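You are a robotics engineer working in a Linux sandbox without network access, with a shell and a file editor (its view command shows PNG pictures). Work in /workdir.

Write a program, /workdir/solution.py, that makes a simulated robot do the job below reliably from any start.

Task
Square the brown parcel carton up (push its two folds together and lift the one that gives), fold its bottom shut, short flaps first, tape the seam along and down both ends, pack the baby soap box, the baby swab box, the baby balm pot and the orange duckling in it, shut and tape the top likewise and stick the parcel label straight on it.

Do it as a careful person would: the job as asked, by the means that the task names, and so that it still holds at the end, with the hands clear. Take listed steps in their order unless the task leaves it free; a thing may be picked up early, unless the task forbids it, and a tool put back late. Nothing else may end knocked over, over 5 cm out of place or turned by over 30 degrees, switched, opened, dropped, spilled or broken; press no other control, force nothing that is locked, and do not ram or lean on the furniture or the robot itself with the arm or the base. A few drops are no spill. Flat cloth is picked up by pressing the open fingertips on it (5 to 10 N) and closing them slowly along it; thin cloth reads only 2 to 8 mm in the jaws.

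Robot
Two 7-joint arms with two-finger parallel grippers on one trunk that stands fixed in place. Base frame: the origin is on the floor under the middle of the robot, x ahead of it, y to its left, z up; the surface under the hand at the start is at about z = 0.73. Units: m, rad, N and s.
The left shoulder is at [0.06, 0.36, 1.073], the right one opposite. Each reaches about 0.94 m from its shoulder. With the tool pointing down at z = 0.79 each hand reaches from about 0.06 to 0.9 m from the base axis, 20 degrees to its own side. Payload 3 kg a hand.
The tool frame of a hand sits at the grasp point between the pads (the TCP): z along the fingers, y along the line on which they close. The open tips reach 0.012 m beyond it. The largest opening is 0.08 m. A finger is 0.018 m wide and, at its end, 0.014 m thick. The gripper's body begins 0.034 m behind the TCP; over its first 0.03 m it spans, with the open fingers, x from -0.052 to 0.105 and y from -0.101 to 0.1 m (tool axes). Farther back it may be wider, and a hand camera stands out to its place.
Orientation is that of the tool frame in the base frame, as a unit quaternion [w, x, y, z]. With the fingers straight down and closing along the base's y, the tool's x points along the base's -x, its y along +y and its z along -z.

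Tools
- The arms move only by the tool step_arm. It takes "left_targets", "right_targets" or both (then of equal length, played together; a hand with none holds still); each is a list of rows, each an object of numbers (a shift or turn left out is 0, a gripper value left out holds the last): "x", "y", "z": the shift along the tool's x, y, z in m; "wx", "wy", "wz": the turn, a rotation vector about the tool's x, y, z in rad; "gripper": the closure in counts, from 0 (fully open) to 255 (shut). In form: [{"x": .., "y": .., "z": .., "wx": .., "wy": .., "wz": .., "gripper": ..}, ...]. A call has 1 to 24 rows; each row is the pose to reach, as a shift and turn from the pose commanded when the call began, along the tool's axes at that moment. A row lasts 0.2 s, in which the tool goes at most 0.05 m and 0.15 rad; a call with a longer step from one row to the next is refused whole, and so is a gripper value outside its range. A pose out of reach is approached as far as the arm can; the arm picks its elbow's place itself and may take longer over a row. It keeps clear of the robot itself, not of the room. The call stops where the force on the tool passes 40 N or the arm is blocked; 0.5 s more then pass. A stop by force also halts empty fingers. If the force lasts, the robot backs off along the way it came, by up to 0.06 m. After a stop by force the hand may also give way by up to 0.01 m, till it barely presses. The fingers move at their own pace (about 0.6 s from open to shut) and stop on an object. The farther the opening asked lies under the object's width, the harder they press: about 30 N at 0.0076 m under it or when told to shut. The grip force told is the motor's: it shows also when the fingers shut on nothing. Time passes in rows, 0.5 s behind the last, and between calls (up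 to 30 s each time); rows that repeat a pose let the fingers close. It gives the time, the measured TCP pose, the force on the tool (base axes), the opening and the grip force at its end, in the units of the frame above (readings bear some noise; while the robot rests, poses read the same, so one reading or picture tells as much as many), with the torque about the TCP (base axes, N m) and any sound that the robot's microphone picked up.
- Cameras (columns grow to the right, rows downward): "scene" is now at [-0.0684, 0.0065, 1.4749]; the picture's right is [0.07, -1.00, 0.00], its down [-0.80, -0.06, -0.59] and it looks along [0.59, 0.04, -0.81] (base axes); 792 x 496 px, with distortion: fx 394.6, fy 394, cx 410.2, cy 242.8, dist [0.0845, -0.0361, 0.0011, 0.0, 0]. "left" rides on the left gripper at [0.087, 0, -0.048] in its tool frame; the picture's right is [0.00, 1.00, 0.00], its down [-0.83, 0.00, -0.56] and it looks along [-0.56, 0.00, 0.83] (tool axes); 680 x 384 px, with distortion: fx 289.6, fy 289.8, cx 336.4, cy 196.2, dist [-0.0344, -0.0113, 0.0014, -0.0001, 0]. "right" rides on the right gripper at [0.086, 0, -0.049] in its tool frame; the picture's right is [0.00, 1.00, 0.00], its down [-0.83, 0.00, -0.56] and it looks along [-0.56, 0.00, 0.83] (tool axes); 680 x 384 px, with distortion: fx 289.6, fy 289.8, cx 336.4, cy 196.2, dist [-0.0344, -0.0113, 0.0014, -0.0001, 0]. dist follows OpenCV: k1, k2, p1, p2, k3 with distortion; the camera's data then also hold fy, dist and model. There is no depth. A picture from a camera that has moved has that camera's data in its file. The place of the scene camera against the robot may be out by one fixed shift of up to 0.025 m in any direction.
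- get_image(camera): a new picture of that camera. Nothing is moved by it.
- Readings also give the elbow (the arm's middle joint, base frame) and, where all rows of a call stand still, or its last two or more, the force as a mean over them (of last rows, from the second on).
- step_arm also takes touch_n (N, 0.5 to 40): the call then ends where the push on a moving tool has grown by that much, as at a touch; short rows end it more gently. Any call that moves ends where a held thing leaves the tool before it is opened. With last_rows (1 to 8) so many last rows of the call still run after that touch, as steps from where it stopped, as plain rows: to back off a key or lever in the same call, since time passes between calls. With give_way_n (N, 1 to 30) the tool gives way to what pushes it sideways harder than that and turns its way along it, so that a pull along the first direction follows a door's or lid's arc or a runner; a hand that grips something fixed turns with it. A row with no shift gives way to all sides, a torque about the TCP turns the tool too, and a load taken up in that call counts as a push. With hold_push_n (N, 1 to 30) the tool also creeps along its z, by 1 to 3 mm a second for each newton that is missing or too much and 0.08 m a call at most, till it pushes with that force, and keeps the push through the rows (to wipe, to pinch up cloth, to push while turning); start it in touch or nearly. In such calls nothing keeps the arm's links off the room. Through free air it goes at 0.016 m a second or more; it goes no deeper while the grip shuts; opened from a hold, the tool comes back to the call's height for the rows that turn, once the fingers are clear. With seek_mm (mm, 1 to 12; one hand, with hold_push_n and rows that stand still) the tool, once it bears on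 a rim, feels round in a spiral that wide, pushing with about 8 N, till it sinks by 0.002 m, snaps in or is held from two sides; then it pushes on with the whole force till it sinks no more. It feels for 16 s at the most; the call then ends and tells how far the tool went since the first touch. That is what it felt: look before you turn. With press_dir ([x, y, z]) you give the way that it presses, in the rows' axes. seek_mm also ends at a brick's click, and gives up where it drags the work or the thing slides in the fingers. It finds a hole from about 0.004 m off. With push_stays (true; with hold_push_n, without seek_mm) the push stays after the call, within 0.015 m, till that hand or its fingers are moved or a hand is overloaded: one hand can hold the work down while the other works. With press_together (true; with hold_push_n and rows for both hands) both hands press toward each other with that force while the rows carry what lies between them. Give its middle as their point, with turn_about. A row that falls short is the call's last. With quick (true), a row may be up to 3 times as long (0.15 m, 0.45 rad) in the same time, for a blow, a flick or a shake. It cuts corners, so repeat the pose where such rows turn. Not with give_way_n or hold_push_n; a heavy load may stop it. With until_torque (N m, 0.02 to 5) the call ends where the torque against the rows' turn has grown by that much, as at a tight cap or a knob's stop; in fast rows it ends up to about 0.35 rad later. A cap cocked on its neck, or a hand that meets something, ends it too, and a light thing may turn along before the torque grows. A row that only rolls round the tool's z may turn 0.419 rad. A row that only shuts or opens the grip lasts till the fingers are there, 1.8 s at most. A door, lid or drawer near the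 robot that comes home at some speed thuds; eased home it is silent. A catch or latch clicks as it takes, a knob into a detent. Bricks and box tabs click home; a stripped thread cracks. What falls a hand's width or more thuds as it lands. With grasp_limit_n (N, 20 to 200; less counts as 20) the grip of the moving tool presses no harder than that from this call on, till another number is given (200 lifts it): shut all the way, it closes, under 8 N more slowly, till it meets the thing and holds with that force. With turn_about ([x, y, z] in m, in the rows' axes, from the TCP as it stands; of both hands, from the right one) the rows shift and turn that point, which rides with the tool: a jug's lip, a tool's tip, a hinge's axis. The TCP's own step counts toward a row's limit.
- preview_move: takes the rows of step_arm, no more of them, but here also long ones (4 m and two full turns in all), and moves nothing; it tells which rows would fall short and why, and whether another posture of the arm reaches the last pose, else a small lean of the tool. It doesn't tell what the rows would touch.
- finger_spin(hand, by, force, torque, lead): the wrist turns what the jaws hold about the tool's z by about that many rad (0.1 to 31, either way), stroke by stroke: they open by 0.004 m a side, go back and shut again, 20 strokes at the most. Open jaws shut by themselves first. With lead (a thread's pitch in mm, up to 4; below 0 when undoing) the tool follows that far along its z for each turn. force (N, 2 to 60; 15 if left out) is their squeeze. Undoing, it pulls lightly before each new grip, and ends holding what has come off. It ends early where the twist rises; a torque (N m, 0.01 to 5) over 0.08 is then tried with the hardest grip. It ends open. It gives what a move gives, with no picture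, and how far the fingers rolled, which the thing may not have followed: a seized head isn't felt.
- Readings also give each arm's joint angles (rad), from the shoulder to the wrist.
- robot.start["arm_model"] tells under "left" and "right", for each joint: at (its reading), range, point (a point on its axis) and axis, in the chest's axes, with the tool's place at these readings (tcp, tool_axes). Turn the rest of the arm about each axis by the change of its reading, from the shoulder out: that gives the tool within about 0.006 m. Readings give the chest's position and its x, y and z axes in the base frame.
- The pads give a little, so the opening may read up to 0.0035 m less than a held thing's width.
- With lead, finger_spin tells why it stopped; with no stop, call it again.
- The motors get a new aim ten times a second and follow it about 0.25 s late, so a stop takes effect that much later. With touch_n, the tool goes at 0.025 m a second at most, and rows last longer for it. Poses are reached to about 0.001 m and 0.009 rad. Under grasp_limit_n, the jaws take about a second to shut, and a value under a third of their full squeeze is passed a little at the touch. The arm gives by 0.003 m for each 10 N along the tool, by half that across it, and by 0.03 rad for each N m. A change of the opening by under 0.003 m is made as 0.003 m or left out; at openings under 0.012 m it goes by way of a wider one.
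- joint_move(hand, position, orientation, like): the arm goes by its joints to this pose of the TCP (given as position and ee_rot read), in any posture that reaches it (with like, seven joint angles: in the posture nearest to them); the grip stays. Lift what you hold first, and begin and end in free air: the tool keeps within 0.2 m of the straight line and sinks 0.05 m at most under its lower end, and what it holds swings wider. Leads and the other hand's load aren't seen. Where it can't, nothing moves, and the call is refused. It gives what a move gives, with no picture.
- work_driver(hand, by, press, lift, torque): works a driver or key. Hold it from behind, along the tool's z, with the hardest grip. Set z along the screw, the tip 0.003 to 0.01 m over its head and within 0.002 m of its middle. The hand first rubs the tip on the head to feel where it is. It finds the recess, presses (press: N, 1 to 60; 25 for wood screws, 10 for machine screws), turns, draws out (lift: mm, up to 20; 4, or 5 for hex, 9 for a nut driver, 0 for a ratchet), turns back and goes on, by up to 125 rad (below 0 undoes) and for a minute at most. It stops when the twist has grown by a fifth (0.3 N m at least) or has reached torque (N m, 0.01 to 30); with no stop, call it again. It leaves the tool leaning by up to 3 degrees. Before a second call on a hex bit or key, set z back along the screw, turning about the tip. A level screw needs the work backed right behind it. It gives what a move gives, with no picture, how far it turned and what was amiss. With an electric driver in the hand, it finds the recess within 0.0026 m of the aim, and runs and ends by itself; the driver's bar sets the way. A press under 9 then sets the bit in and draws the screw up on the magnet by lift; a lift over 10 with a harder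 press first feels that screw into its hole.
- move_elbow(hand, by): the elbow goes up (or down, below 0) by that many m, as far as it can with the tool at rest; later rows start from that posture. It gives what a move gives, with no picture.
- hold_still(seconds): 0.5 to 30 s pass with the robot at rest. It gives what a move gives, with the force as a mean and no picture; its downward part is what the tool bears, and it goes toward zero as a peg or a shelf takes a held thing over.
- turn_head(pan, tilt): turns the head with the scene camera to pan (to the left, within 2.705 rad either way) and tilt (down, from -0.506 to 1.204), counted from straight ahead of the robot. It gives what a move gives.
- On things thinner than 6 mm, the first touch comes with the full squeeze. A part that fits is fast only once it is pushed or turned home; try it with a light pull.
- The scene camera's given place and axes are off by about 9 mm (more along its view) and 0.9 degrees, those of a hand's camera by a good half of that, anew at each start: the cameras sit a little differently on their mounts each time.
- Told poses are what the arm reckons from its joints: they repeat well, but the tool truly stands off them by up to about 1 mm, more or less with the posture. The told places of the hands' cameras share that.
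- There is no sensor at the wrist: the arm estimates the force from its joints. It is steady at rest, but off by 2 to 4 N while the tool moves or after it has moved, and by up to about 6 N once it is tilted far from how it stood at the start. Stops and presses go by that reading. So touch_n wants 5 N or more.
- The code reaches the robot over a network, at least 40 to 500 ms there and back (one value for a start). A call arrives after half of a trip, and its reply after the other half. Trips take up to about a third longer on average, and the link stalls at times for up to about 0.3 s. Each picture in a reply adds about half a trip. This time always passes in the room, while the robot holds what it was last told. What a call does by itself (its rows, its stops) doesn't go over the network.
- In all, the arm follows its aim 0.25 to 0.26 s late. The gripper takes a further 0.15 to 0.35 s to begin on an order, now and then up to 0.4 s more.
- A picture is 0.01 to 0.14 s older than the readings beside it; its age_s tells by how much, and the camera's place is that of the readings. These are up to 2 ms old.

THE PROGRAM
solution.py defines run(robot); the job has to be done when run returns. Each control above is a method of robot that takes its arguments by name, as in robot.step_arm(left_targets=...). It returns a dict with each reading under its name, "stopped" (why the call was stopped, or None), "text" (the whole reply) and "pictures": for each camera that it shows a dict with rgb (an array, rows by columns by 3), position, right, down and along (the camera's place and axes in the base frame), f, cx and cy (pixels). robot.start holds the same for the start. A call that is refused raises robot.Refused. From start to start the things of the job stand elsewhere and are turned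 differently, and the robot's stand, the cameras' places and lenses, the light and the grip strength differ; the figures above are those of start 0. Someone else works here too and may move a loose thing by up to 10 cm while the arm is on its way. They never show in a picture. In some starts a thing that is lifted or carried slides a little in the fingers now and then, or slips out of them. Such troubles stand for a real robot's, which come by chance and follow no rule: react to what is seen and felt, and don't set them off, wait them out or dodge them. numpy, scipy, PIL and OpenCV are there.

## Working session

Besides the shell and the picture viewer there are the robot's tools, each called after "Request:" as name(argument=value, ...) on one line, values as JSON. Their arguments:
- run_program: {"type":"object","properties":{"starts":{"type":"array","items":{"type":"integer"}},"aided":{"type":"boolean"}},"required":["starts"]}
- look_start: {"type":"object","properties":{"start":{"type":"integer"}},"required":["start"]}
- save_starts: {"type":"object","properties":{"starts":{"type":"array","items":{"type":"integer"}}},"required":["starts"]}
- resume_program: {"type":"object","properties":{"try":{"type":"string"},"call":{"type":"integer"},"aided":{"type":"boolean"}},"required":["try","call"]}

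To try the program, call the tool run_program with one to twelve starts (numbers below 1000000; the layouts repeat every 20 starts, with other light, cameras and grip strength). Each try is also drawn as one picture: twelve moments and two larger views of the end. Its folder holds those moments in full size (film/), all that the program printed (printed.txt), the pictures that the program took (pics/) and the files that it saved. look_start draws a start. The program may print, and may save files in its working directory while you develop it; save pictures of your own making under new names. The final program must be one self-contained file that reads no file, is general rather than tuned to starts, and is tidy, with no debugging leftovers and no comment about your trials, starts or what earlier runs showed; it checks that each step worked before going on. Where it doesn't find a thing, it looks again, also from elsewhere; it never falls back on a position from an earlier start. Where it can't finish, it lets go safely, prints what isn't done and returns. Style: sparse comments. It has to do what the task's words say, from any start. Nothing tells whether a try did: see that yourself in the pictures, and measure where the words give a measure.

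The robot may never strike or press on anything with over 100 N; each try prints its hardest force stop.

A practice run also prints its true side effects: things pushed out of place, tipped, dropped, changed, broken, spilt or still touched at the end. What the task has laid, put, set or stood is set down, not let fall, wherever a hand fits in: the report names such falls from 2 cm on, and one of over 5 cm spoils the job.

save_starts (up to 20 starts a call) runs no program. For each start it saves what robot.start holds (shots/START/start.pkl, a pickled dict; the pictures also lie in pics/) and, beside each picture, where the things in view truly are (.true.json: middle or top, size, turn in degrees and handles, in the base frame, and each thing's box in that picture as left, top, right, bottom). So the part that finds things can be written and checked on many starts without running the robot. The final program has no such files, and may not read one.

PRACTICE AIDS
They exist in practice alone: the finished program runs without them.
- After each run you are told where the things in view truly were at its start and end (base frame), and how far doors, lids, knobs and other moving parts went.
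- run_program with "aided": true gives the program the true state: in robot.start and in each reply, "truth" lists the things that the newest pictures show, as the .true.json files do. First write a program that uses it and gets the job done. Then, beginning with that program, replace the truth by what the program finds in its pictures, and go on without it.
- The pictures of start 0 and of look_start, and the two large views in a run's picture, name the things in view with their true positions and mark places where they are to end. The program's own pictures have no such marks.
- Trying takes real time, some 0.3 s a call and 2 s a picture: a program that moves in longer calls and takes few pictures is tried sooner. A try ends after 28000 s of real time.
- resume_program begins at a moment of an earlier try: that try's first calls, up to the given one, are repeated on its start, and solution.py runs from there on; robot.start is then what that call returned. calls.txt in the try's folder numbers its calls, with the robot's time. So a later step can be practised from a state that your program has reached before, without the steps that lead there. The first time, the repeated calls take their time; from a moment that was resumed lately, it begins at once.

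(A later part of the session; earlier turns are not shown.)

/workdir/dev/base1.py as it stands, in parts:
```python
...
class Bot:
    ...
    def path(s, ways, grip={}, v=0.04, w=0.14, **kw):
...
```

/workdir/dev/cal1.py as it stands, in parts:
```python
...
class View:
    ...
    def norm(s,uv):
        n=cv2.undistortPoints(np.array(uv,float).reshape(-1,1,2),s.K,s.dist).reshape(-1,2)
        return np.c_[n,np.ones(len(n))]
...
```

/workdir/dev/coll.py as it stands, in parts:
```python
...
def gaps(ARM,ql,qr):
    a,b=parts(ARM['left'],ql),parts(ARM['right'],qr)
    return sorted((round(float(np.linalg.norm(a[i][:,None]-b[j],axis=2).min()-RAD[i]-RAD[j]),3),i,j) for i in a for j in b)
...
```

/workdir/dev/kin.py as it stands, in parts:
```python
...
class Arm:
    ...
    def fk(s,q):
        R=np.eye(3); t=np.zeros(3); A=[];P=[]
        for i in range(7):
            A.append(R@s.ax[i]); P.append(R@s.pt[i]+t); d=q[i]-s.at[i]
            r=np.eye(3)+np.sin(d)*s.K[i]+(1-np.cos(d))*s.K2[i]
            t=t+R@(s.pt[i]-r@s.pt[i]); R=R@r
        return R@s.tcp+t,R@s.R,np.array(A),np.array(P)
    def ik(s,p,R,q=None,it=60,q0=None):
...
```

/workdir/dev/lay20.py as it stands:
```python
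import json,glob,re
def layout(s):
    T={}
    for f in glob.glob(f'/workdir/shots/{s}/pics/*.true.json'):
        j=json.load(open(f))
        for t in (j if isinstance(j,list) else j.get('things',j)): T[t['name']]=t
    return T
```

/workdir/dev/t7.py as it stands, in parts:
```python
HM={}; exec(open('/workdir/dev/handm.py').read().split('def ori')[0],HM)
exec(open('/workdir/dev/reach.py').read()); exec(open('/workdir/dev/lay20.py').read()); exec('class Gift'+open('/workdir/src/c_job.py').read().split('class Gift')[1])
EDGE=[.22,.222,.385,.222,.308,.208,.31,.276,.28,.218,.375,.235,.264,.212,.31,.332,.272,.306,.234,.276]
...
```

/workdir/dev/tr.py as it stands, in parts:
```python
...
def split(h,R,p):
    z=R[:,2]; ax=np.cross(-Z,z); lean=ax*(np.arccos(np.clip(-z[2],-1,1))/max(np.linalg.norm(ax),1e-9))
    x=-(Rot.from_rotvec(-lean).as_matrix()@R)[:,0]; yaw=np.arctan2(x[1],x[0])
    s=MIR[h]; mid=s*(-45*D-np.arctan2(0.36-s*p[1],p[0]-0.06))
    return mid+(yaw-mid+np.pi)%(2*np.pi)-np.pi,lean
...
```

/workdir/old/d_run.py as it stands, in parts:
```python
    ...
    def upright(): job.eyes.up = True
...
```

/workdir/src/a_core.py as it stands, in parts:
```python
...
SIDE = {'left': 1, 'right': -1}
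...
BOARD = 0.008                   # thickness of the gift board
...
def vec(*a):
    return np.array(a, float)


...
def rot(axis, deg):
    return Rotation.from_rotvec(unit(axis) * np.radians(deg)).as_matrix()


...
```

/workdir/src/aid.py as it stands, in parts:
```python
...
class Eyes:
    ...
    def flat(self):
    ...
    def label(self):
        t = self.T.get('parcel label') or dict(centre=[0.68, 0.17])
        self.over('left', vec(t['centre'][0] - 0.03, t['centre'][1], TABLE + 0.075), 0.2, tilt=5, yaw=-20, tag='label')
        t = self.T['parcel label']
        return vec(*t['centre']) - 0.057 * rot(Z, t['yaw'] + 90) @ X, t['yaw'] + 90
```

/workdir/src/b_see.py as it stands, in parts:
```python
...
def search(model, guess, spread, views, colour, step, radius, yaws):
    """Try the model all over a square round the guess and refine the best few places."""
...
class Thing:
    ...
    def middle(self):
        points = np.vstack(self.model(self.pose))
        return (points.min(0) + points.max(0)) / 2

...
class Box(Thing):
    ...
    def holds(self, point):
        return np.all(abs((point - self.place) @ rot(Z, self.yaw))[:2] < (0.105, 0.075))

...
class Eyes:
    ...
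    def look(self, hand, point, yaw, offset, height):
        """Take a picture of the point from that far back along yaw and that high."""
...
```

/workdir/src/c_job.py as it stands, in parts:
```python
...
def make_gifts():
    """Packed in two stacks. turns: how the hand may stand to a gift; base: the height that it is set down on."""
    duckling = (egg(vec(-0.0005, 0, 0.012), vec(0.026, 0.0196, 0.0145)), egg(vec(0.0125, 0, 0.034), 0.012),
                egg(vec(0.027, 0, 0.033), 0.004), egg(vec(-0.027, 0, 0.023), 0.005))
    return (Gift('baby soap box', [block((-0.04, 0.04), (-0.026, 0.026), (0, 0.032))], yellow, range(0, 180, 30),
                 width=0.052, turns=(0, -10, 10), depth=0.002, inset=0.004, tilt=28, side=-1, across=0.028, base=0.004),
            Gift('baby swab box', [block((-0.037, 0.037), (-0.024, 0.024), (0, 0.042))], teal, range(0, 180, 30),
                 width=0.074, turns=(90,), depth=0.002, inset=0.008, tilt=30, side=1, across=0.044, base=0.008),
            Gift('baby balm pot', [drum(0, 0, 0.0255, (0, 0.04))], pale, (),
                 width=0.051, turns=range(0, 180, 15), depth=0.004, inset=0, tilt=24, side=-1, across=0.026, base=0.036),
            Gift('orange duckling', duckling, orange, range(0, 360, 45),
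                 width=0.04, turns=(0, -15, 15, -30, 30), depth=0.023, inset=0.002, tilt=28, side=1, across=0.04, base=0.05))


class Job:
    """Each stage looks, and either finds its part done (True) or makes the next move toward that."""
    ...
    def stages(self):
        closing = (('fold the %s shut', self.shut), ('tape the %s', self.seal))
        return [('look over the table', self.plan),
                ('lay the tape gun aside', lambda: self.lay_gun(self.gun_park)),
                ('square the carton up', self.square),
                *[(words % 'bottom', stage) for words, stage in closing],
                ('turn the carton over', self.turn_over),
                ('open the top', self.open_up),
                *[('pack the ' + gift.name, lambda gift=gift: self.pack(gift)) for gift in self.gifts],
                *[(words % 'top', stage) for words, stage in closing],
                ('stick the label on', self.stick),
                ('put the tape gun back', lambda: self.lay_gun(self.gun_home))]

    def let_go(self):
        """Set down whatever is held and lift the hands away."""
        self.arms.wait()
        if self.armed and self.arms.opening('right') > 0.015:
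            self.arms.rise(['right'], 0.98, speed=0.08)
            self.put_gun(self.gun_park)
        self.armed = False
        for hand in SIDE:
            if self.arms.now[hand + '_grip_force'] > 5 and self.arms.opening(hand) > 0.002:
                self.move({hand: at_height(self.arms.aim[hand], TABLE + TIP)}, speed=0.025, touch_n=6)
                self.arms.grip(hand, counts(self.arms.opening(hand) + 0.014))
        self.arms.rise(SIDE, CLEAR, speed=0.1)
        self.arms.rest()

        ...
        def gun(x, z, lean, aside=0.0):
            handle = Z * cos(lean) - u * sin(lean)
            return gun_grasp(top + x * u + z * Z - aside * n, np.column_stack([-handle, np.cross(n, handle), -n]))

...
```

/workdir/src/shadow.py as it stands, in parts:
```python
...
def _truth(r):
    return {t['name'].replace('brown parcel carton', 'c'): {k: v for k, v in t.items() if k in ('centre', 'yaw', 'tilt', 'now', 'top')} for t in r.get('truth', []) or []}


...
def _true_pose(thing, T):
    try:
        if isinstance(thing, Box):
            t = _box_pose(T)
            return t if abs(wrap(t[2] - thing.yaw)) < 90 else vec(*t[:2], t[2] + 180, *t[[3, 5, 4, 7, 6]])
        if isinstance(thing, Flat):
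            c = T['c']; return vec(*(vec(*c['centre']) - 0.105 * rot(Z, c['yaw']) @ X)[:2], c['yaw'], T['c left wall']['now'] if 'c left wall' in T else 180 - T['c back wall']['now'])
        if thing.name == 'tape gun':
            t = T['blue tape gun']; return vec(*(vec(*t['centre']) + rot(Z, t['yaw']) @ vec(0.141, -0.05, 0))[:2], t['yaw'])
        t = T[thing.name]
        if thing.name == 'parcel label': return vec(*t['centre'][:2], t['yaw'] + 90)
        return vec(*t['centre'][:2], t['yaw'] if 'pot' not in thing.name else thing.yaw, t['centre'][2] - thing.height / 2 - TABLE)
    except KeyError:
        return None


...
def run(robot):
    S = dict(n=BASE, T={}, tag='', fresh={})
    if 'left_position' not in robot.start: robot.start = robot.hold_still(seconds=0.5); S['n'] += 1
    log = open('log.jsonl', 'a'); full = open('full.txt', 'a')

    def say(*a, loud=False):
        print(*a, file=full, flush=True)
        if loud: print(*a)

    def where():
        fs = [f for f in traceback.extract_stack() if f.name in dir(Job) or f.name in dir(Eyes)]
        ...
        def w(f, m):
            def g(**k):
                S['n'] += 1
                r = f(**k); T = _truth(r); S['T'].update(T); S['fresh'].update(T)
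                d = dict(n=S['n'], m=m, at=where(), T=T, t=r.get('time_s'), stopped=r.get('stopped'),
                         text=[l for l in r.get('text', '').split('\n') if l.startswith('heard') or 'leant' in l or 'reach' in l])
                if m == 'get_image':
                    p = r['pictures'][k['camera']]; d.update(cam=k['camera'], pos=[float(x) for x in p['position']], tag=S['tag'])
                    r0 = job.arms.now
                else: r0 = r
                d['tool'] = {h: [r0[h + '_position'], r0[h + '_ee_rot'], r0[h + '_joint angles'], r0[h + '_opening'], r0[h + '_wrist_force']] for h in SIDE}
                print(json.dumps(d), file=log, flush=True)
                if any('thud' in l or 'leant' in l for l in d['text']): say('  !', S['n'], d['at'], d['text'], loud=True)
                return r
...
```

View /workdir/runs/076_start10/film.png

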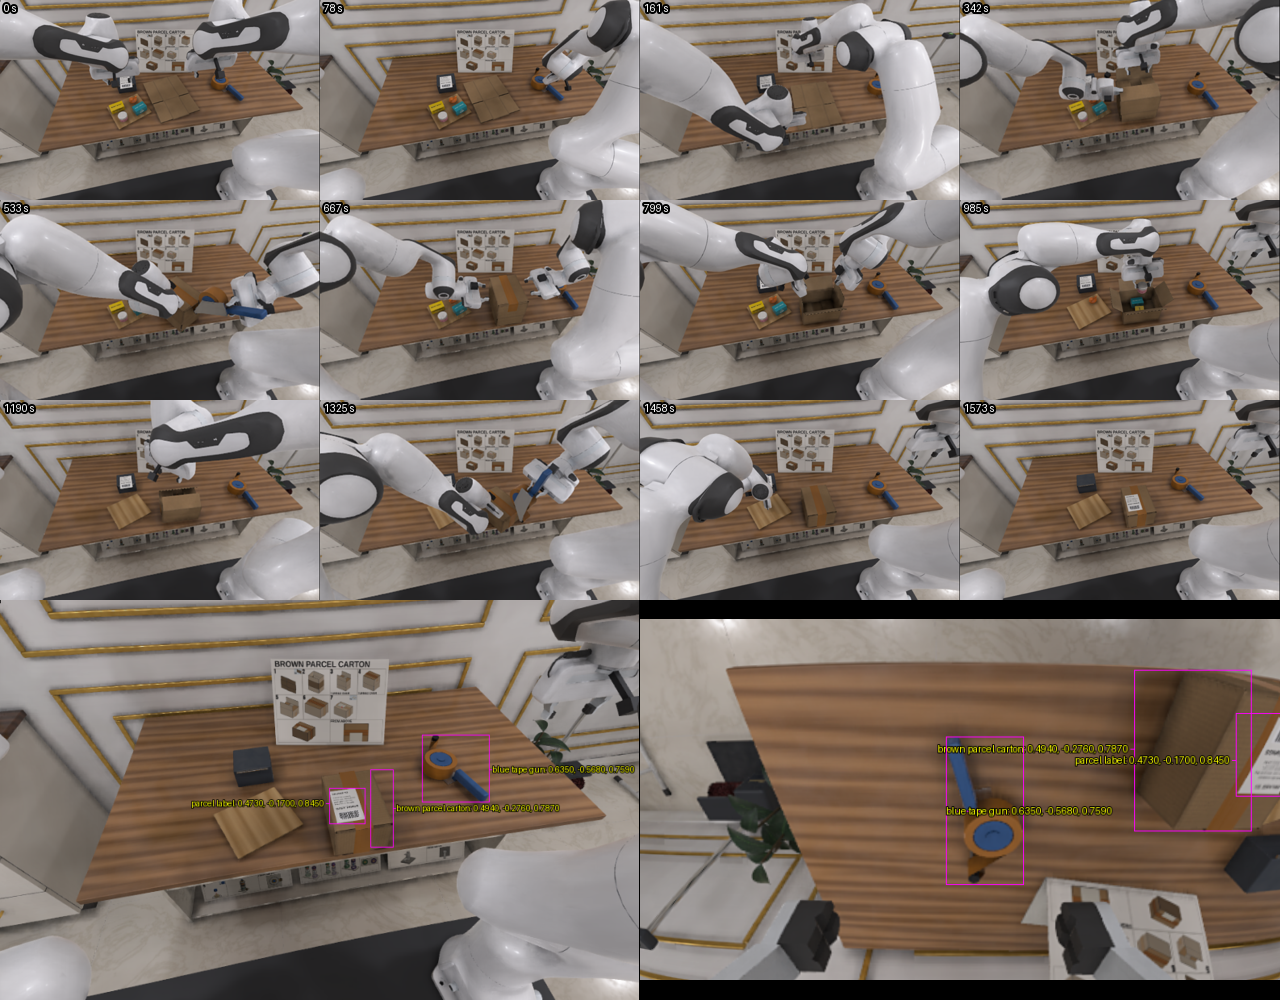

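```bash
cd /workdir; cat > dev/lg.py <<'E'
import json,sys,numpy as np
np.set_printoptions(precision=3,suppress=True,linewidth=220)
def load(run): return [json.loads(l) for l in open('/workdir/runs/'+run+'/log.jsonl')]
if __name__=='__main__':
    L=load(sys.argv[1]); a,b=int(sys.argv[2]),int(sys.argv[3]); hands=sys.argv[4] if len(sys.argv)>4 else 'lr'; keys=sys.argv[5:]
    for d in L:
        if a<=d['n']<=b:
            o='%d %s %s '%(d['n'],d['m'][:5],d['at'].split('>')[-1])
            for h in ('left','right'):
                t=d['tool'][h]
                if h[0] in hands: o+='%s %s op %.4f F %s '%(h[0],np.array(t[0]),t[3],np.round(t[4]).astype(int))+(str(np.round(t[2],2)) if 'q' in hands else '')
            for k in keys:
                for n,t in d['T'].items():
                    if n==k or (len(k)>1 and k in n): o+=' | %s %s'%(n,' '.join(str(v) for v in t.values()))
            print(o,d['text'] or '',d['stopped'] or '')
E
cat > dev/sm.py <<'E'
"""short summary of runs: worst perception errors, low shares, setbacks"""
import sys,re,glob
for run in sorted(sum((glob.glob('/workdir/runs/'+a+'*') for a in sys.argv[1:]),[])):
    print('#',run.split('/')[-1]); 
    for l in open(run+'/full.txt'):
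        m=re.search(r' err (\S+) (\S+) (\S+)',l); s=re.search(r'share (\S+)',l)
        bad=m and (max(abs(float(m[1])),abs(float(m[2])))>3 or abs(float(m[3]))>(8 if 'duck' in l else 2))
        if bad or (s and float(s[1])<0.58) or re.search(r'tilt (\d\d|[5-9])',l) or l.startswith(('  !','    at')): print(l.rstrip()[:170])
E
python3 dev/sm.py 076; python3 dev/lg.py 076_start10 220 226 lrq; python3 dev/lg.py 076_start19 215 222 rq;  python3 dev/lg.py 076_start0 619 624 lq; grep plan runs/076*/full.txt | cut -c1-250
```

```text
# 076_start0
  351 find carton 0.465 -0.167 269 90 -47 -42 -46 -41 err 2 -4 0 0 -3 2 -2 2 share 0.76
  365 confirm carton 0.465 -0.167 269 90 -47 -42 -46 -41 err 2 -4 0 0 -3 2 -2 2
  435 find carton 0.465 -0.169 270 90 -46 -42 -46 -41 err 2 -4 1 -0 -3 2 -2 2 share 0.78
  449 confirm carton 0.465 -0.169 270 90 -46 -42 -46 -41 err 2 -4 1 -0 -3 2 -2 2
    at 623 step:1425 stick:1250 lay_label:1267 travel:198 move:149
    at 641 step:1425 stick:1250 lay_label:1267 travel:198 move:149
# 076_start1
  survey carton 0.324 -0.293 -23 2 err -0 -4 1 0
    at 62 step:1425 square:848 fetch:860 travel:195 carry:182 move:149
    at 76 step:1425 square:848 fetch:860 travel:195 carry:182 move:149
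# 076_start10
  ! 223 seal:1137>tape:1159 ['the right upper arm leant on something, up to 17 N']
  ! 224 seal:1137>tape:1161 ['the right upper arm leant on something, up to 18 N', 'heard: rip']
  375 find soap 0.464 -0.213 172 err 0 -1 1 -1 tilt 3 share 0.51
  431 find pot 0.470 -0.211 0 err 1 -0 0 -0 tilt 4 share 0.56
# 076_start19
  366 find soap 0.451 -0.161 -1 err 17 1 5 1 share 0.53
220 step_ tape:1157 l [ 0.406 -0.247  0.931] op 0.0638 F [ 0  2 14] [ 1.26  0.61 -0.26  1.57  0.18  0.97  1.47]r [ 0.524 -0.668  0.859] op 0.0220 F [ 0  4 -3] [-0.43  0.33 -0.12  2.31  0.73  0.31 -1.23]  
221 step_ tape:1158 l [ 0.406 -0.246  0.931] op 0.0638 F [ 0  0 13] [ 1.26  0.62 -0.26  1.57  0.18  0.98  1.47]r [ 0.694 -0.242  1.117] op 0.0220 F [-2  4 -2] [-0.1   0.75 -0.03  1.09  1.04  2.08  1.1 ]  
222 step_ tape:1158 l [ 0.406 -0.247  0.931] op 0.0638 F [ 1  0 13] [ 1.26  0.62 -0.26  1.57  0.18  0.98  1.47]r [ 0.655 -0.1    1.071] op 0.0220 F [-2  3 -2] [ 0.12  0.64 -0.02  1.38  1.08  1.84  1.15]  
223 step_ tape:1159 l [ 0.406 -0.246  0.931] op 0.0640 F [-3 -2 21] [ 1.26  0.62 -0.26  1.57  0.18  0.98  1.47]r [ 0.666 -0.094  1.034] op 0.0220 F [-2  2 -1] [0.05 0.78 0.09 1.26 1.   1.83 1.29] ['the right upper arm leant on something, up to 17 N'] 
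224 step_ tape:1161 l [ 0.404 -0.248  0.932] op 0.0640 F [-4  0 13] [ 1.27  0.61 -0.26  1.57  0.18  0.97  1.47]r [ 0.649 -0.103  1.034] op 0.0220 F [6 7 0] [0.04 0.7  0.09 1.39 1.   1.8  1.22] ['the right upper arm leant on something, up to 18 N', 'heard: rip'] 
225 step_ tape:1162 l [ 0.406 -0.246  0.931] op 0.0640 F [-1  1 14] [ 1.26  0.62 -0.26  1.57  0.18  0.98  1.47]r [ 0.604 -0.129  1.11 ] op 0.0220 F [1 5 2] [-0.01  0.4   0.1   1.67  1.03  1.78  0.98] ['heard: rip, rip'] 
226 step_ tape:1162 l [ 0.406 -0.246  0.931] op 0.0640 F [-1  1 14] [ 1.26  0.62 -0.26  1.57  0.18  0.98  1.47]r [ 0.538 -0.168  1.115] op 0.0220 F [-1  3 -3] [-0.07  0.15  0.08  2.    1.06  1.75  0.62]  
215 step_ tape:1166 r [ 0.522 -0.134  1.116] op 0.0221 F [1 0 1] [-0.13  0.14  0.21  2.02  1.05  1.72  0.63] ['heard: rip'] 
216 step_ tape:1167 r [ 0.522 -0.134  1.116] op 0.0221 F [1 0 1] [-0.13  0.14  0.21  2.02  1.05  1.72  0.63]  
217 step_ tape:1170 r [ 0.495 -0.152  1.115] op 0.0221 F [ 2  3 13] [-0.15  0.06  0.19  2.12  1.05  1.74  0.56] ['heard: rip'] 
218 step_ tape:1170 r [ 0.453 -0.18   1.115] op 0.0221 F [2 2 9] [-0.18 -0.06  0.16  2.26  1.02  1.78  0.52] ['heard: rip, rip'] 
219 step_ tape:1170 r [ 0.411 -0.207  1.115] op 0.0221 F [ 2  2 11] [-0.21 -0.17  0.11  2.38  0.97  1.84  0.47] ['heard: rip, rip'] 
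220 step_ tape:1170 r [ 0.37  -0.235  1.115] op 0.0221 F [2 1 9] [-0.24 -0.28  0.06  2.48  0.91  1.89  0.43] ['heard: rip, rip'] 
221 step_ tape:1171 r [ 0.301 -0.281  1.091] op 0.0221 F [1 2 1] [-0.3  -0.44 -0.08  2.7   0.8   1.92  0.05]  
222 step_ tape:1171 r [ 0.247 -0.316  1.03 ] op 0.0221 F [1 2 3] [-0.35 -0.4  -0.26  2.87  0.65  1.87 -0.51]  
619 step_ look:637 l [0.623 0.282 0.992] op 0.0799 F [ 0 -1 -1] [ 0.19  0.24 -0.05  1.93 -0.03  1.15 -0.19]  
620 get_i snap:627 l [0.623 0.282 0.992] op 0.0799 F [ 0 -1 -1] [ 0.19  0.24 -0.05  1.93 -0.03  1.15 -0.19]  
621 step_ lay_label:1267 l [0.624 0.282 1.   ] op 0.0799 F [ 0 -1 -1] [ 0.19  0.23 -0.05  1.92 -0.03  1.16 -0.19]  
622 joint lay_label:1267 l [0.534 0.303 1.   ] op 0.0799 F [ 2  1 -1] [ 0.34 -0.15 -0.35  2.85 -0.36 -0.35 -1.43]  
623 step_ lay_label:1267 l [0.535 0.303 0.941] op 0.0327 F [1 0 0] [ 0.33  0.09 -0.33  2.83 -0.33 -0.57 -1.43] ['left hand out of reach, approached as far as the arm can: row 2 (row 2: joint 6 at its end (1 is at the shoulder); short by 0.017 m and 0.0 rad)'] 
624 hold_ let_go:768 l [0.535 0.303 0.941] op 0.0327 F [1 0 0] [ 0.33  0.09 -0.33  2.83 -0.33 -0.57 -1.43]  
runs/076_start0/full.txt:  plan {'edge': 0.236, 'spot': [0.46, -0.16, 0.0], 'tape_spot': [0.465, -0.171, 0.0], 'flip_spot': [0.48, -0.16, 0.0], 'gun_home': [0.565, -0.426, 1.07], 'gun_park': [0.6, -0.66, 0.0]}
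runs/076_start1/full.txt:  plan {'edge': 0.236, 'spot': [0.46, -0.245, 0.0], 'tape_spot': [0.49, -0.237, 0.0], 'flip_spot': [0.48, -0.305, 0.0], 'gun_home': [0.562, -0.631, -0.612], 'gun_park': [0.6, -0.745, 0.0]}
runs/076_start10/full.txt:  plan {'edge': 0.386, 'spot': [0.491, -0.2, 0.0], 'tape_spot': [0.477, -0.2, 0.0], 'flip_spot': [0.496, -0.25, 0.0], 'gun_home': [0.784, -0.58, 14.676], 'gun_park': [0.706, -0.7, 0.0]}
runs/076_start19/full.txt:  plan {'edge': 0.286, 'spot': [0.46, -0.16, 0.0], 'tape_spot': [0.465, -0.171, 0.0], 'flip_spot': [0.48, -0.16, 0.0], 'gun_home': [0.602, -0.467, -6.483], 'gun_park': [0.606, -0.66, 0.0]}
```

```bash
cd /workdir; cat dev/coll.py; tail -12 dev/dry.py; ls runs/076_start10/film | head -20
```

```text
import numpy as np
def parts(arm,q):
    t,R,A,P=arm.fk(np.array(q)); z=R[:,2]
    L=lambda a,b:np.linspace(a,b,9)
    return dict(upper=L(P[1],P[3]),fore=L(P[3],P[5]),w6=L(P[5],t-0.21*z),flange=L(t-0.25*z,t-0.1*z),hand=L(t-0.065*z-0.08*R[:,1],t-0.065*z+0.08*R[:,1]),cam=L(t-0.06*z,t-0.06*z+0.085*R[:,0]))
RAD=dict(upper=0.065,fore=0.065,w6=0.055,flange=0.05,hand=0.03,cam=0.02)
def gaps(ARM,ql,qr):
    a,b=parts(ARM['left'],ql),parts(ARM['right'],qr)
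    return sorted((round(float(np.linalg.norm(a[i][:,None]-b[j],axis=2).min()-RAD[i]-RAD[j]),3),i,j) for i in a for j in b)
if __name__=='__main__':
    K={}; exec(open('/workdir/dev/kin.py').read().split("if __name__")[0],K)
    print(gaps(K['ARM'],[1.047,0.131,0.208,2.154,-0.171,0.836,1.367],[0.311,0.499,-0.005,1.873,0.003,0.77,0.3])[:3])
    print(gaps(K['ARM'],[1.197, 0.52, -0.204, 1.721, 0.126, 0.913, 1.534],[-0.038, 0.122, 0.119, 2.04, 1.068, 1.705, 0.557])[:3])
    print(gaps(K['ARM'],[-0.194, -0.286, 0.948, 2.335, 0.325, 0.958, 0.974],[0.106, -0.065, 0.347, 1.998, -0.084, 1.557, -0.332])[:3])
    t,R,A,P=K['ARM']['left'].fk(K['ARM']['left'].at); print(t,P)
    steps=[('fetch',lambda:(F(2),J.fetch_flat())),('break',J.break_flat),('square',lambda:(F(22),J.square_up())),('shorts',lambda:(B(0,90),J.fold_shorts())),('longs',J.fold_longs),
      ('turn',lambda:J.turn(az,ts)),('tape',lambda:(B(0,az,60,50),J.tape())),('turn0',lambda:J.turn(0,J.flip_spot)),('flip',lambda:(B(0,0),J.flip())),('spread',lambda:(B(1,0),J.spread(False))),('open',J.turn_open),('spread2',lambda:(B(1,90),J.spread(True)))]+[(g.name,lambda g=g:pack(g)) for g in GIFTS]+[
      ('shorts2',J.fold_shorts),('longs2',lambda:(B(1,90,60,-39),J.fold_longs())),('turn2',lambda:J.turn(az,ts)),('tape2',lambda:(B(1,az,60,50),J.tape())),('turn3',lambda:J.turn(0,J.spot)),('label',lambda:(B(1,0),J.label()))]
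    print('SPOT',b,r,round(az-b),'%.3f %.3f'%(x,y))
    for n,f in steps:
        if only and n not in only: continue
        J.arms.rest(); R.worst={}; R.gap=(9,); f()
        if R.gap[0]<0.06: print('  ',n,'GAP',R.gap)
        for h,w in R.worst.items():
            o=[(k,w[k]) for k,bad in (('e',w['e'][0]>0.002),('m',w['m'][0]<0.2),('d',w['d'][0]>0.70)) if bad]
            if o: print('  ',n,h,str(o).replace('np.float64',''))
for a in eval(sys.argv[1]): test(*a,sys.argv[2:])
00_0s.png
01_78s.png
02_161s.png
03_342s.png
04_533s.png
05_667s.png
06_799s.png
07_985s.png
08_1190s.png
09_1325s.png
10_1458s.png
11_1573s.png
```

```bash
cd /workdir; cat > dev/gp.py <<'E'
import sys,glob; sys.path.insert(0,'/workdir/dev')
from lg import *
from coll import gaps
K={}; exec(open('/workdir/dev/kin.py').read().split("if __name__")[0],K)
for run in sorted(sum((glob.glob('/workdir/runs/'+a+'*') for a in sys.argv[1:]),[])):
    run=run.split('/')[-1]; W={}
    for d in load(run):
        if d['m']=='get_image': continue
        g=gaps(K['ARM'],d['tool']['left'][2],d['tool']['right'][2])[0]; k=d['at'].split('>')[-1].split(':')[0]
        if g[0]<W.get(k,(0.06,))[0]: W[k]=g+(d['n'],d['at'].split(':')[-1])
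    print(run,W)
E
python3 dev/gp.py 076
cat > dev/dry.py <<'E'
"""dry run of the job on the layouts: reach, joint margins, gaps between the arms.  dry.py LAYOUTS [function names]"""
import sys,traceback,numpy as np
sys.path.insert(0,'/workdir/dev')
K={}; exec(open('/workdir/dev/kin.py').read().split("if __name__")[0],K)
for f in ('a_core','b_see','c_job'): exec(compile(open('/workdir/src/%s.py'%f).read(),f,'exec'))
exec(open('/workdir/dev/lay20.py').read()); from coll import gaps
EDGE=[.236,.236,.386,.236,.336,.236,.336,.286,.286,.236,.386,.236,.286,.236,.336,.336,.286,.336,.236,.286]
END={0:-.77,1:-.97,2:-.97,10:-.97,12:-.87,17:-.77,19:-.87,5:-.87}
REL={'baby soap box':(-0.043,-0.056,84),'baby swab box':(0.046,0.051,94),'baby balm pot':(0.045,-0.056,0),'orange duckling':(-0.043,0.052,-70)}
ONLY=sys.argv[2:]
class Mock:
    class Refused(Exception): pass
    def __init__(s):
        s.q={h:K['ARM'][h].at.copy() for h in SIDE}; s.P={h:K['ARM'][h].fk(s.q[h])[:2] for h in SIDE}; s.op=dict(left=.08,right=.08); s.start=s.reply(); s.W={}
    def reply(s):
        r=dict(text='',stopped=None,time_s=0)
        for h in SIDE:
            x,y,z,w=Rotation.from_matrix(s.P[h][1]).as_quat()
            r.update({h+'_position':list(s.P[h][0]),h+'_ee_rot':[w,x,y,z],h+'_joint angles':list(s.q[h]),h+'_opening':s.op[h],h+'_wrist_force':[0,0,0],h+'_grip_force':0})
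        return r
    def where(s):
        fs=[f for f in traceback.extract_stack() if f.name in dir(Job)]; return fs[-1].name,fs[-1].lineno,[f.name for f in fs]
    def bad(s,key,v,*info):
        k=(s.stage,s.at[0])+key
        if v>s.W.get(k,(0,))[0]: s.W[k]=(v,s.at[1])+info
    def go(s,h,p,R,q,it):
        q,e,m,P=K['ARM'][h].ik(p,R,q,it); s.q[h]=q; s.P[h]=(p,R); d=np.linalg.norm(P[5]-P[1]); pp=p.round(2).tolist()
        if e>0.002: s.bad((h[0],'err'),round(e,3),pp,q.round(1).tolist())
        elif m<0.1: s.bad((h[0],'lim'),round(0.1-m,2)+.001,pp,q.round(1).tolist())
        if d>0.712: s.bad((h[0],'far'),round(d,3),pp)
    def gap(s):
        G=gaps(K['ARM'],s.q['left'],s.q['right'])[0]
        if G[0]<0.035: s.bad(('gap',),round(0.035-G[0],3),G)
    def step_arm(s,left_targets=None,right_targets=None,**k):
        P0=dict(s.P); s.at=s.where(); n=len(left_targets or right_targets); fast=ONLY and not set(ONLY)&set(s.at[2])
        for i in sorted({*range(1,n,2),n-1}):
            for h,rows in (('left',left_targets),('right',right_targets)):
                if not rows: continue
                p,R=P0[h]; r=rows[i]; g=lambda *k:vec(*[r.get(c,0) for c in k]); pose=p+R@g('x','y','z'),R@Rotation.from_rotvec(g('wx','wy','wz')).as_matrix()
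                if fast: s.P[h]=pose
                else: s.go(h,*pose,s.q[h],10)
            if not fast: s.gap()
        return s.reply()
    def joint_move(s,hand,position,orientation,like):
        s.at=s.where(); w,x,y,z=orientation; pose=vec(*position),Rotation.from_quat([x,y,z,w]).as_matrix()
        if ONLY and not set(ONLY)&set(s.at[2]): s.P[hand]=pose; s.q[hand]=K['ARM'][hand].ik(*pose,vec(*like),12)[0]
        else: s.go(hand,*pose,vec(*like),50); s.gap()
        return s.reply()
    def hold_still(s,seconds): return s.reply()
def test(n):
    global border
    T=layout(n); R=Mock(); J=Job(R); E=J.eyes
    k=next(k for k in REL if k in T); by=T[k]['yaw']-REL[k][2]; bc=vec(*T[k]['centre'])-rot(Z,by)@vec(*REL[k][:2],0)
    for g in J.gifts: a,b,c=REL[g.name]; g.true=vec(*(bc+rot(Z,by)@vec(a,b,0))[:2],by+c,BOARD)
    l=T['parcel label']; J.label.true=vec(*l['centre'][:2],l['yaw']+90)
    c=T.get('brown parcel carton') or dict(centre=[EDGE[n]+.17,bc[1]-.33,0],yaw=10); J.flat.true=vec(*(vec(*c['centre'])-0.105*rot(Z,c['yaw'])@X)[:2],c['yaw'],2)
    g=T.get('blue tape gun') or dict(centre=[EDGE[n]+.22,c['centre'][1]-.32,0],yaw=0); J.gun.true=vec(*(vec(*g['centre'])+rot(Z,g['yaw'])@vec(.141,-.05,0))[:2],g['yaw'])
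    for t in (J.flat,J.gun,J.label,*J.gifts): t.match=lambda v,r,t=t:(t.true.copy(),1)
    E.survey=lambda:[]; E.snap=lambda c:None; E.confirm=lambda *a:None; J.check_pinch=lambda h:None
    border=lambda v,start,way,along:(EDGE[n]-0.1 if way[0] else END.get(n,-.87)+1.1)
    def find(*f):
        for v in f[0].vantages: E.look(f[0].hand,f[0].middle(),*v)
        return f[0]
    J.find=E.find=find; W=[0.022]; J.arms.grip=lambda h,v,limit=200:W[0] if h=='left' else 0.022
    done=[0]
    for name in ('tape','lay_label'):
        def w(f):
            def g(*a): f(*a); done[0]=1
            return g
        setattr(J,name,w(getattr(J,name)))
    J.inverted.shows=J.upright.shows=lambda *a:done[0]
    if hasattr(J,'inside'): J.inside=lambda g:J.upright.holds(g.place)
    for k,(what,stage) in enumerate(J.stages()):
        R.stage=k; done[0]=0; W[0]=next((g.width for g in J.gifts if g.name in what),0)
        for _ in range(8):
            if stage(): break
        else: print('stuck',what)
        if 'open the' in what: ps=J.upright.place
    print('LAYOUT',n,'edge',J.edge,*['%s %s'%(k,np.round(getattr(J,k)[:2],3)) for k in ('spot','tape_spot','flip_spot')],'pack',ps[:2].round(3))
    for k,v in R.W.items(): print('    ',*k,*v)
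    sys.stdout.flush()
if __name__=='__main__':
    for n in eval(sys.argv[1]): test(n)
E
time python3 dev/dry.py '[0,1,10,19]'
```

```text
076_start0 {'square_up': (0.013, 'flange', 'hand', 116, '914'), 'fold_longs': (0.017, 'cam', 'hand', 491, '990'), 'turn': (0.018, 'flange', 'fore', 176, '1077'), 'tape': (-0.013, 'flange', 'fore', 221, '1159')}
076_start1 {}
076_start10 {'break_open': (0.052, 'flange', 'upper', 90, '886'), 'square_up': (0.015, 'flange', 'hand', 116, '914'), 'fold_longs': (0.018, 'cam', 'hand', 158, '990'), 'turn': (-0.009, 'flange', 'fore', 512, '1077'), 'tape': (-0.024, 'flange', 'fore', 223, '1159'), 'lay_label': (0.002, 'hand', 'flange', 639, '1278')}
076_start19 {'square_up': (0.013, 'flange', 'hand', 116, '914'), 'fold_longs': (0.017, 'cam', 'hand', 484, '990'), 'turn': (0.027, 'flange', 'fore', 503, '1077'), 'tape': (-0.015, 'flange', 'fore', 210, '1159'), 'lay_label': (0.004, 'hand', 'flange', 628, '1278')}
LAYOUT 0 edge 0.236 spot [ 0.46 -0.16] tape_spot [ 0.465 -0.171] flip_spot [ 0.48 -0.16] pack [ 0.46 -0.16]
     1 take_gun r lim 0.101 143 [0.42, -0.4, 0.93] [-0.1, -0.4, -0.1, 3.0, 0.1, 0.2, -0.2]
     1 put_gun r err 0.008 157 [0.42, -0.63, 0.91] [-0.3, 0.3, -0.6, 2.2, -2.4, -0.6, 1.7]
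     1 put_gun r lim 0.011 153 [0.42, -0.63, 0.84] [-0.5, 0.4, -0.4, 2.3, -2.1, -0.5, 1.3]
     1 lay_gun r err 0.131 133 [0.42, -0.63, 1.08] [-0.0, 0.1, -0.8, 1.9, -2.9, -0.6, 2.1]
     2 square_up r lim 0.101 221 [0.47, -0.26, 0.8] [-1.2, 0.8, 1.1, 2.6, 0.3, 0.3, -3.6]
     2 square_up r err 0.069 220 [0.47, -0.3, 0.78] [-0.1, 0.4, 0.0, 2.5, 1.2, 0.8, -3.6]
     2 square_up gap 0.024 235 (0.011, 'flange', 'hand')
     3 fold_longs gap 0.018 312 (0.017, 'cam', 'hand')
     4 turn gap 0.021 398 (0.014, 'flange', 'fore')
     4 tape gap 0.054 480 (-0.019, 'flange', 'fore')
     11 fold_longs gap 0.018 312 (0.017, 'cam', 'hand')
     12 turn gap 0.021 398 (0.014, 'flange', 'fore')
     12 tape gap 0.032 480 (0.003, 'flange', 'fore')
     13 lay_label l err 0.118 588 [0.54, 0.3, 0.81] [-0.0, 0.6, 0.1, 2.7, -0.1, -0.6, -1.7]
     13 lay_label l lim 0.051000000000000004 593 [0.5, 0.31, 0.96] [-0.3, -0.1, 0.3, 3.0, -0.5, -0.5, -1.4]
     13 lay_label gap 0.033 599 (0.002, 'hand', 'flange')
     14 put_gun r lim 0.051000000000000004 157 [0.42, -0.4, 0.91] [-0.4, -0.3, 0.4, 3.0, 0.8, 0.2, -0.7]
     14 lay_gun r lim 0.041 133 [0.42, -0.4, 0.98] [-0.4, -0.6, 0.4, 3.0, 0.6, 0.5, -0.5]
LAYOUT 1 edge 0.236 spot [ 0.46  -0.245] tape_spot [ 0.49  -0.237] flip_spot [ 0.48  -0.305] pack [ 0.45 -0.25]
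     2 fetch l err 0.273 187 [0.48, -0.14, 0.85] [0.9, 1.7, 0.0, 0.1, 0.0, 2.5, -0.7]
     2 fetch l far 0.719 181 [0.55, -0.27, 1.08]
     2 fetch l lim 0.081 181 [0.55, -0.27, 0.93] [0.9, 1.4, 0.1, 0.1, -0.0, 1.6, -1.1]
     2 square l err 0.461 162 [0.48, -0.14, 1.08] [0.9, 1.7, 0.0, 0.1, 0.1, 2.8, -0.6]
     2 square_up r err 0.067 220 [0.47, -0.38, 0.78] [-0.4, 0.4, 0.1, 2.4, 1.0, 0.9, -3.6]
     2 square_up r lim 0.101 221 [0.47, -0.34, 0.79] [-1.4, 0.8, 1.0, 2.6, 0.1, 0.5, -3.6]
     2 square_up gap 0.024 235 (0.011, 'flange', 'hand')
     3 fold_longs gap 0.018 312 (0.017, 'cam', 'hand')
     4 turn gap 0.066 398 (-0.031, 'flange', 'fore')
     4 tape gap 0.056 480 (-0.021, 'flange', 'fore')
     7 pack l lim 0.041 555 [0.4, 0.11, 0.83] [0.7, 0.3, -0.1, 2.9, -0.2, -0.5, -3.1]
     7 pack l err 0.034 546 [0.4, 0.11, 0.77] [0.7, 0.5, -0.2, 2.8, -0.2, -0.6, -3.1]
     7 pack l far 0.719 532 [0.43, -0.25, 1.08]
     11 fold_longs gap 0.018 312 (0.017, 'cam', 'hand')
     12 turn gap 0.066 398 (-0.031, 'flange', 'fore')
     12 tape gap 0.033 480 (0.002, 'flange', 'fore')
     13 lay_label gap 0.033 599 (0.002, 'hand', 'flange')
LAYOUT 10 edge 0.386 spot [ 0.491 -0.2  ] tape_spot [ 0.477 -0.2  ] flip_spot [ 0.496 -0.25 ] pack [ 0.486 -0.21 ]
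     2 square_up r err 0.034 218 [0.57, -0.35, 0.85] [-0.6, 0.4, 0.4, 2.2, 0.8, 0.9, -3.6]
     2 square_up r lim 0.101 220 [0.57, -0.34, 0.78] [-1.1, 0.8, 0.9, 2.3, 0.2, 0.6, -3.6]
     2 square_up gap 0.024 235 (0.011, 'flange', 'hand')
     3 fold_longs gap 0.018 312 (0.017, 'cam', 'hand')
     4 turn gap 0.048 398 (-0.013, 'flange', 'fore')
     4 tape gap 0.055 480 (-0.02, 'flange', 'fore')
     7 pack l far 0.713 532 [0.47, -0.21, 1.08]
     11 fold_longs gap 0.018 312 (0.017, 'cam', 'hand')
     12 turn gap 0.053 398 (-0.018, 'flange', 'fore')
     12 tape gap 0.033 480 (0.002, 'flange', 'fore')
     13 lay_label gap 0.033 599 (0.002, 'hand', 'flange')
LAYOUT 19 edge 0.286 spot [ 0.46 -0.16] tape_spot [ 0.465 -0.171] flip_spot [ 0.48 -0.16] pack [ 0.46 -0.16]
     1 take_gun r lim 0.07100000000000001 143 [0.43, -0.41, 0.93] [-0.1, -0.4, -0.0, 3.0, -0.0, 0.2, -0.0]
     1 put_gun r err 0.002 153 [0.43, -0.46, 0.85] [-0.8, 0.1, 0.3, 2.9, -1.1, -0.1, 0.6]
     2 square_up r lim 0.101 221 [0.47, -0.26, 0.8] [-1.2, 0.8, 1.1, 2.6, 0.3, 0.3, -3.6]
     2 square_up r err 0.069 220 [0.47, -0.3, 0.78] [-0.1, 0.4, 0.0, 2.5, 1.2, 0.8, -3.6]
     2 square_up gap 0.024 235 (0.011, 'flange', 'hand')
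     3 fold_longs gap 0.018 312 (0.017, 'cam', 'hand')
     4 turn gap 0.021 398 (0.014, 'flange', 'fore')
     4 tape gap 0.054 480 (-0.019, 'flange', 'fore')
     11 fold_longs gap 0.018 312 (0.017, 'cam', 'hand')
     12 turn gap 0.021 398 (0.014, 'flange', 'fore')
     12 tape gap 0.032 480 (0.003, 'flange', 'fore')
     13 lay_label gap 0.033 599 (0.002, 'hand', 'flange')
     14 put_gun r lim 0.021 157 [0.43, -0.41, 0.91] [-0.6, -0.3, 0.6, 3.0, 0.8, 0.2, -0.6]
     14 lay_gun r lim 0.001 133 [0.43, -0.41, 0.98] [-0.6, -0.6, 0.6, 2.9, 0.6, 0.5, -0.5]
real	0m30.275s
user	0m30.231s
sys	0m0.086s
```

```bash
cd /workdir; for r in 076_start19 076_start10; do python3 dev/lg.py $r 0 130 rq | grep square_up | head -8 | cut -c1-130; python3 dev/lg.py $r 600 660 lq | grep lay_label | head -12| cut -c1-130; done; python3 dev/lg.py 076_start0 33 46 rq | cut -c1-130
```

```text
102 step_ square_up:897 r [ 0.44  -0.147  1.081] op 0.0797 F [ 1 -3  2] [ 0.41 -0.27  0.03  2.32  0.21  1.23  0.87]  
103 joint square_up:897 r [ 0.475 -0.309  1.08 ] op 0.0797 F [1 0 4] [ 0.47 -0.41 -0.6   2.5   0.62  1.13 -3.53]  
104 step_ square_up:897 r [ 0.474 -0.309  0.814] op 0.0797 F [1 1 5] [ 1.73 -0.81 -2.01  2.61  0.06  0.42 -3.52]  
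107 step_ square_up:899 r [ 0.476 -0.249  0.785] op 0.0797 F [0 0 5] [ 1.9  -0.96 -2.12  2.59 -0.19  0.24 -3.29]  
108 step_ square_up:900 r [ 0.476 -0.263  0.805] op 0.0397 F [2 1 4] [ 1.81 -0.93 -2.05  2.61 -0.19  0.3  -3.28]  
109 step_ square_up:901 r [ 0.476 -0.277  0.835] op 0.0051 F [1 0 4] [ 1.69 -0.9  -1.95  2.63 -0.18  0.39 -3.27]  
110 step_ square_up:903 r [ 0.475 -0.278  1.036] op 0.0035 F [ 1 -1  2] [ 1.21 -0.88 -1.25  2.61 -0.06  0.8  -3.02]  
111 joint square_up:910 r [ 0.475 -0.278  1.035] op 0.0035 F [0 0 3] [ 1.21 -0.88 -1.25  2.61 -0.06  0.8  -3.02]  
612 step_ lay_label:1267 l [0.622 0.166 1.   ] op 0.0800 F [ 1  0 -2] [ 0.34  0.3  -0.01  1.81  0.    1.2  -0.02]  
613 joint lay_label:1267 l [0.586 0.112 1.   ] op 0.0800 F [ 0 -2 -4] [ 1.34  0.12 -0.83  2.28 -1.16  0.57  0.32]  
614 step_ lay_label:1267 l [0.587 0.111 0.809] op 0.0326 F [ 1 -3 -1] [ 1.26  0.7  -0.8   2.16 -1.35  0.2   0.83]  
617 step_ lay_label:1269 l [0.628 0.129 0.809] op 0.0326 F [ 0 -2 -2] [ 1.15  0.75 -0.78  2.07 -1.32  0.16  0.76]  
618 step_ lay_label:1270 l [0.627 0.128 0.816] op 0.0086 F [-6  2 13] [ 1.17  0.74 -0.8   2.08 -1.34  0.17  0.78]  
619 step_ lay_label:1271 l [0.55  0.096 0.894] op 0.0003 F [ 0 -1 -3] [ 1.38  0.37 -0.82  2.32 -1.26  0.41  0.62]  
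620 step_ lay_label:1272 l [0.55  0.097 1.   ] op 0.0003 F [-2 -3 -2] [ 1.41  0.04 -0.81  2.34 -1.18  0.67  0.37]  
621 step_ lay_label:1272 l [ 0.475 -0.131  0.956] op 0.0003 F [0 0 0] [ 1.52  0.38 -0.62  2.09 -1.04  0.48  0.29]  
624 step_ lay_label:1274 l [ 0.439 -0.131  0.873] op 0.0016 F [ 1 -1 10] [ 1.45  0.49 -0.52  2.12 -0.89  0.38  0.26]  
625 joint lay_label:1276 l [ 0.439 -0.131  0.873] op 0.0016 F [ 1  0 10] [ 1.45  0.49 -0.52  2.12 -0.89  0.38  0.26]  
626 step_ lay_label:1276 l [ 0.439 -0.131  0.873] op 0.0016 F [ 1  0 10] [ 1.45  0.49 -0.52  2.12 -0.89  0.38  0.26]  
627 step_ lay_label:1277 l [ 0.439 -0.131  0.873] op 0.0016 F [ 1  0 10] [ 1.45  0.49 -0.52  2.12 -0.89  0.38  0.26]  
102 step_ square_up:897 r [ 0.533 -0.187  1.08 ] op 0.0800 F [-2  0  1] [ 0.31 -0.05 -0.02  2.08  0.17  1.27  0.75]  
103 joint square_up:897 r [ 0.57  -0.348  1.079] op 0.0800 F [0 5 2] [ 1.39 -0.65 -1.44  2.2   0.16  1.06 -3.23]  
104 step_ square_up:897 r [ 0.57  -0.349  0.815] op 0.0800 F [0 2 2] [ 1.83 -0.98 -2.08  2.26 -0.17  0.62 -3.35]  
107 step_ square_up:899 r [ 0.57  -0.289  0.785] op 0.0800 F [-2  3  0] [ 1.96 -1.07 -2.12  2.27 -0.26  0.48 -3.24]  
108 step_ square_up:900 r [ 0.571 -0.303  0.805] op 0.0400 F [0 5 0] [ 1.91 -1.03 -2.08  2.28 -0.24  0.52 -3.25]  
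109 step_ square_up:901 r [ 0.57  -0.317  0.836] op 0.0032 F [0 4 0] [ 1.82 -1.   -2.01  2.3  -0.22  0.59 -3.24]  
110 step_ square_up:903 r [ 0.57  -0.317  1.035] op 0.0032 F [-2  3 -1] [ 1.51 -0.83 -1.51  2.28 -0.06  0.91 -3.09]  
111 joint square_up:910 r [ 0.57  -0.317  1.035] op 0.0032 F [0 4 0] [ 1.51 -0.83 -1.51  2.28 -0.06  0.91 -3.09]  
623 step_ lay_label:1267 l [0.612 0.139 1.   ] op 0.0800 F [ 0  3 -1] [0.38 0.31 0.   1.81 0.   1.2  0.03]  
624 joint lay_label:1267 l [0.641 0.087 1.   ] op 0.0800 F [1 5 0] [ 1.11  0.28 -0.75  2.16 -1.17  0.17  0.03]  
625 step_ lay_label:1267 l [0.641 0.087 0.81 ] op 0.0326 F [0 4 0] [ 0.96  0.74 -0.58  1.88 -2.08  0.09  1.16]  
628 step_ lay_label:1269 l [0.686 0.089 0.809] op 0.0326 F [-1  4  0] [ 0.92  0.85 -0.64  1.73 -1.93 -0.02  1.03]  
629 step_ lay_label:1270 l [0.687 0.089 0.824] op 0.0032 F [-6 10 28] [ 0.92  0.82 -0.63  1.74 -1.98  0.02  1.07]  
630 step_ lay_label:1271 l [0.601 0.085 0.894] op 0.0002 F [ 0  4 -1] [ 1.26  0.54 -0.88  2.11 -1.8   0.03  0.85]  
631 step_ lay_label:1272 l [0.6   0.086 1.   ] op 0.0002 F [ 0  4 -1] [ 1.32  0.19 -0.91  2.26 -1.28  0.22  0.14]  
632 step_ lay_label:1272 l [ 0.491 -0.171  0.956] op 0.0002 F [0 4 0] [ 1.52  0.5  -0.62  1.94 -0.86  0.49  0.17]  
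635 step_ lay_label:1274 l [ 0.457 -0.17   0.876] op 0.0004 F [ 4  7 16] [ 1.43  0.58 -0.49  1.97 -0.75  0.42  0.15]  
636 joint lay_label:1276 l [ 0.456 -0.17   0.876] op 0.0004 F [ 3  8 17] [ 1.43  0.58 -0.49  1.97 -0.75  0.41  0.15]  
637 step_ lay_label:1276 l [ 0.456 -0.171  0.876] op 0.0004 F [ 3  7 16] [ 1.43  0.58 -0.49  1.97 -0.75  0.42  0.15]  
638 step_ lay_label:1277 l [ 0.457 -0.171  0.876] op 0.0004 F [ 4  5 15] [ 1.43  0.58 -0.49  1.97 -0.75  0.42  0.15]  
33 get_i snap:627 r [ 0.423 -0.37   0.986] op 0.0799 F [-1  0 -1] [-0.08 -0.18  0.06  2.47 -0.    1.28 -0.02]  
34 step_ take_gun:822 r [ 0.423 -0.37   1.081] op 0.0799 F [0 0 0] [-0.08 -0.3   0.05  2.33  0.    1.54 -0.03]  
35 joint take_gun:822 r [ 0.381 -0.396  1.08 ] op 0.0799 F [-1  2  2] [-0.24 -0.96  0.12  2.92  0.19  0.88 -0.27]  
36 step_ take_gun:822 r [ 0.381 -0.396  0.819] op 0.0581 F [-2  2  0] [-1.58 -0.43  1.84  2.85  2.01  0.34 -1.65]  
37 get_i snap:627 r [ 0.381 -0.396  0.819] op 0.0581 F [-2  2  0] [-1.58 -0.43  1.84  2.85  2.01  0.34 -1.65]  
38 get_i snap:627 r [ 0.381 -0.396  0.819] op 0.0581 F [-2  2  0] [-1.58 -0.43  1.84  2.85  2.01  0.34 -1.65]  
39 step_ take_gun:824 r [ 0.381 -0.395  0.759] op 0.0581 F [0 3 0] [-1.79 -0.72  2.13  2.78  2.25  0.57 -1.72]  
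40 step_ take_gun:825 r [ 0.381 -0.396  0.759] op 0.0221 F [ 0  1 -2] [-1.79 -0.72  2.13  2.78  2.25  0.57 -1.72]  
41 step_ take_gun:828 r [ 0.381 -0.396  0.859] op 0.0221 F [ 1  2 -3] [-1.03 -0.26  1.27  2.93  1.65  0.17 -1.37]  
42 step_ put_gun:832 r [ 0.418 -0.627  0.839] op 0.0221 F [-1  2 -3] [-1.29  0.22  0.69  2.66  0.71  0.06 -1.33]  
43 step_ put_gun:833 r [ 0.418 -0.627  0.761] op 0.0221 F [-1  4 -3] [-1.27  0.55  0.66  2.59  0.68 -0.18 -1.41]  
44 step_ put_gun:834 r [ 0.419 -0.627  0.761] op 0.0581 F [0 2 1] [-1.26  0.55  0.65  2.59  0.68 -0.18 -1.41]  
45 step_ put_gun:836 r [ 0.419 -0.627  0.909] op 0.0581 F [0 1 1] [-1.28 -0.07  0.68  2.68  0.72  0.33 -1.26]  
46 step_ look:637 r [ 0.419 -0.627  1.079] op 0.0581 F [-1  2  0] [-1.32 -0.51  0.58  2.53  0.63  0.91 -1.13]  
```

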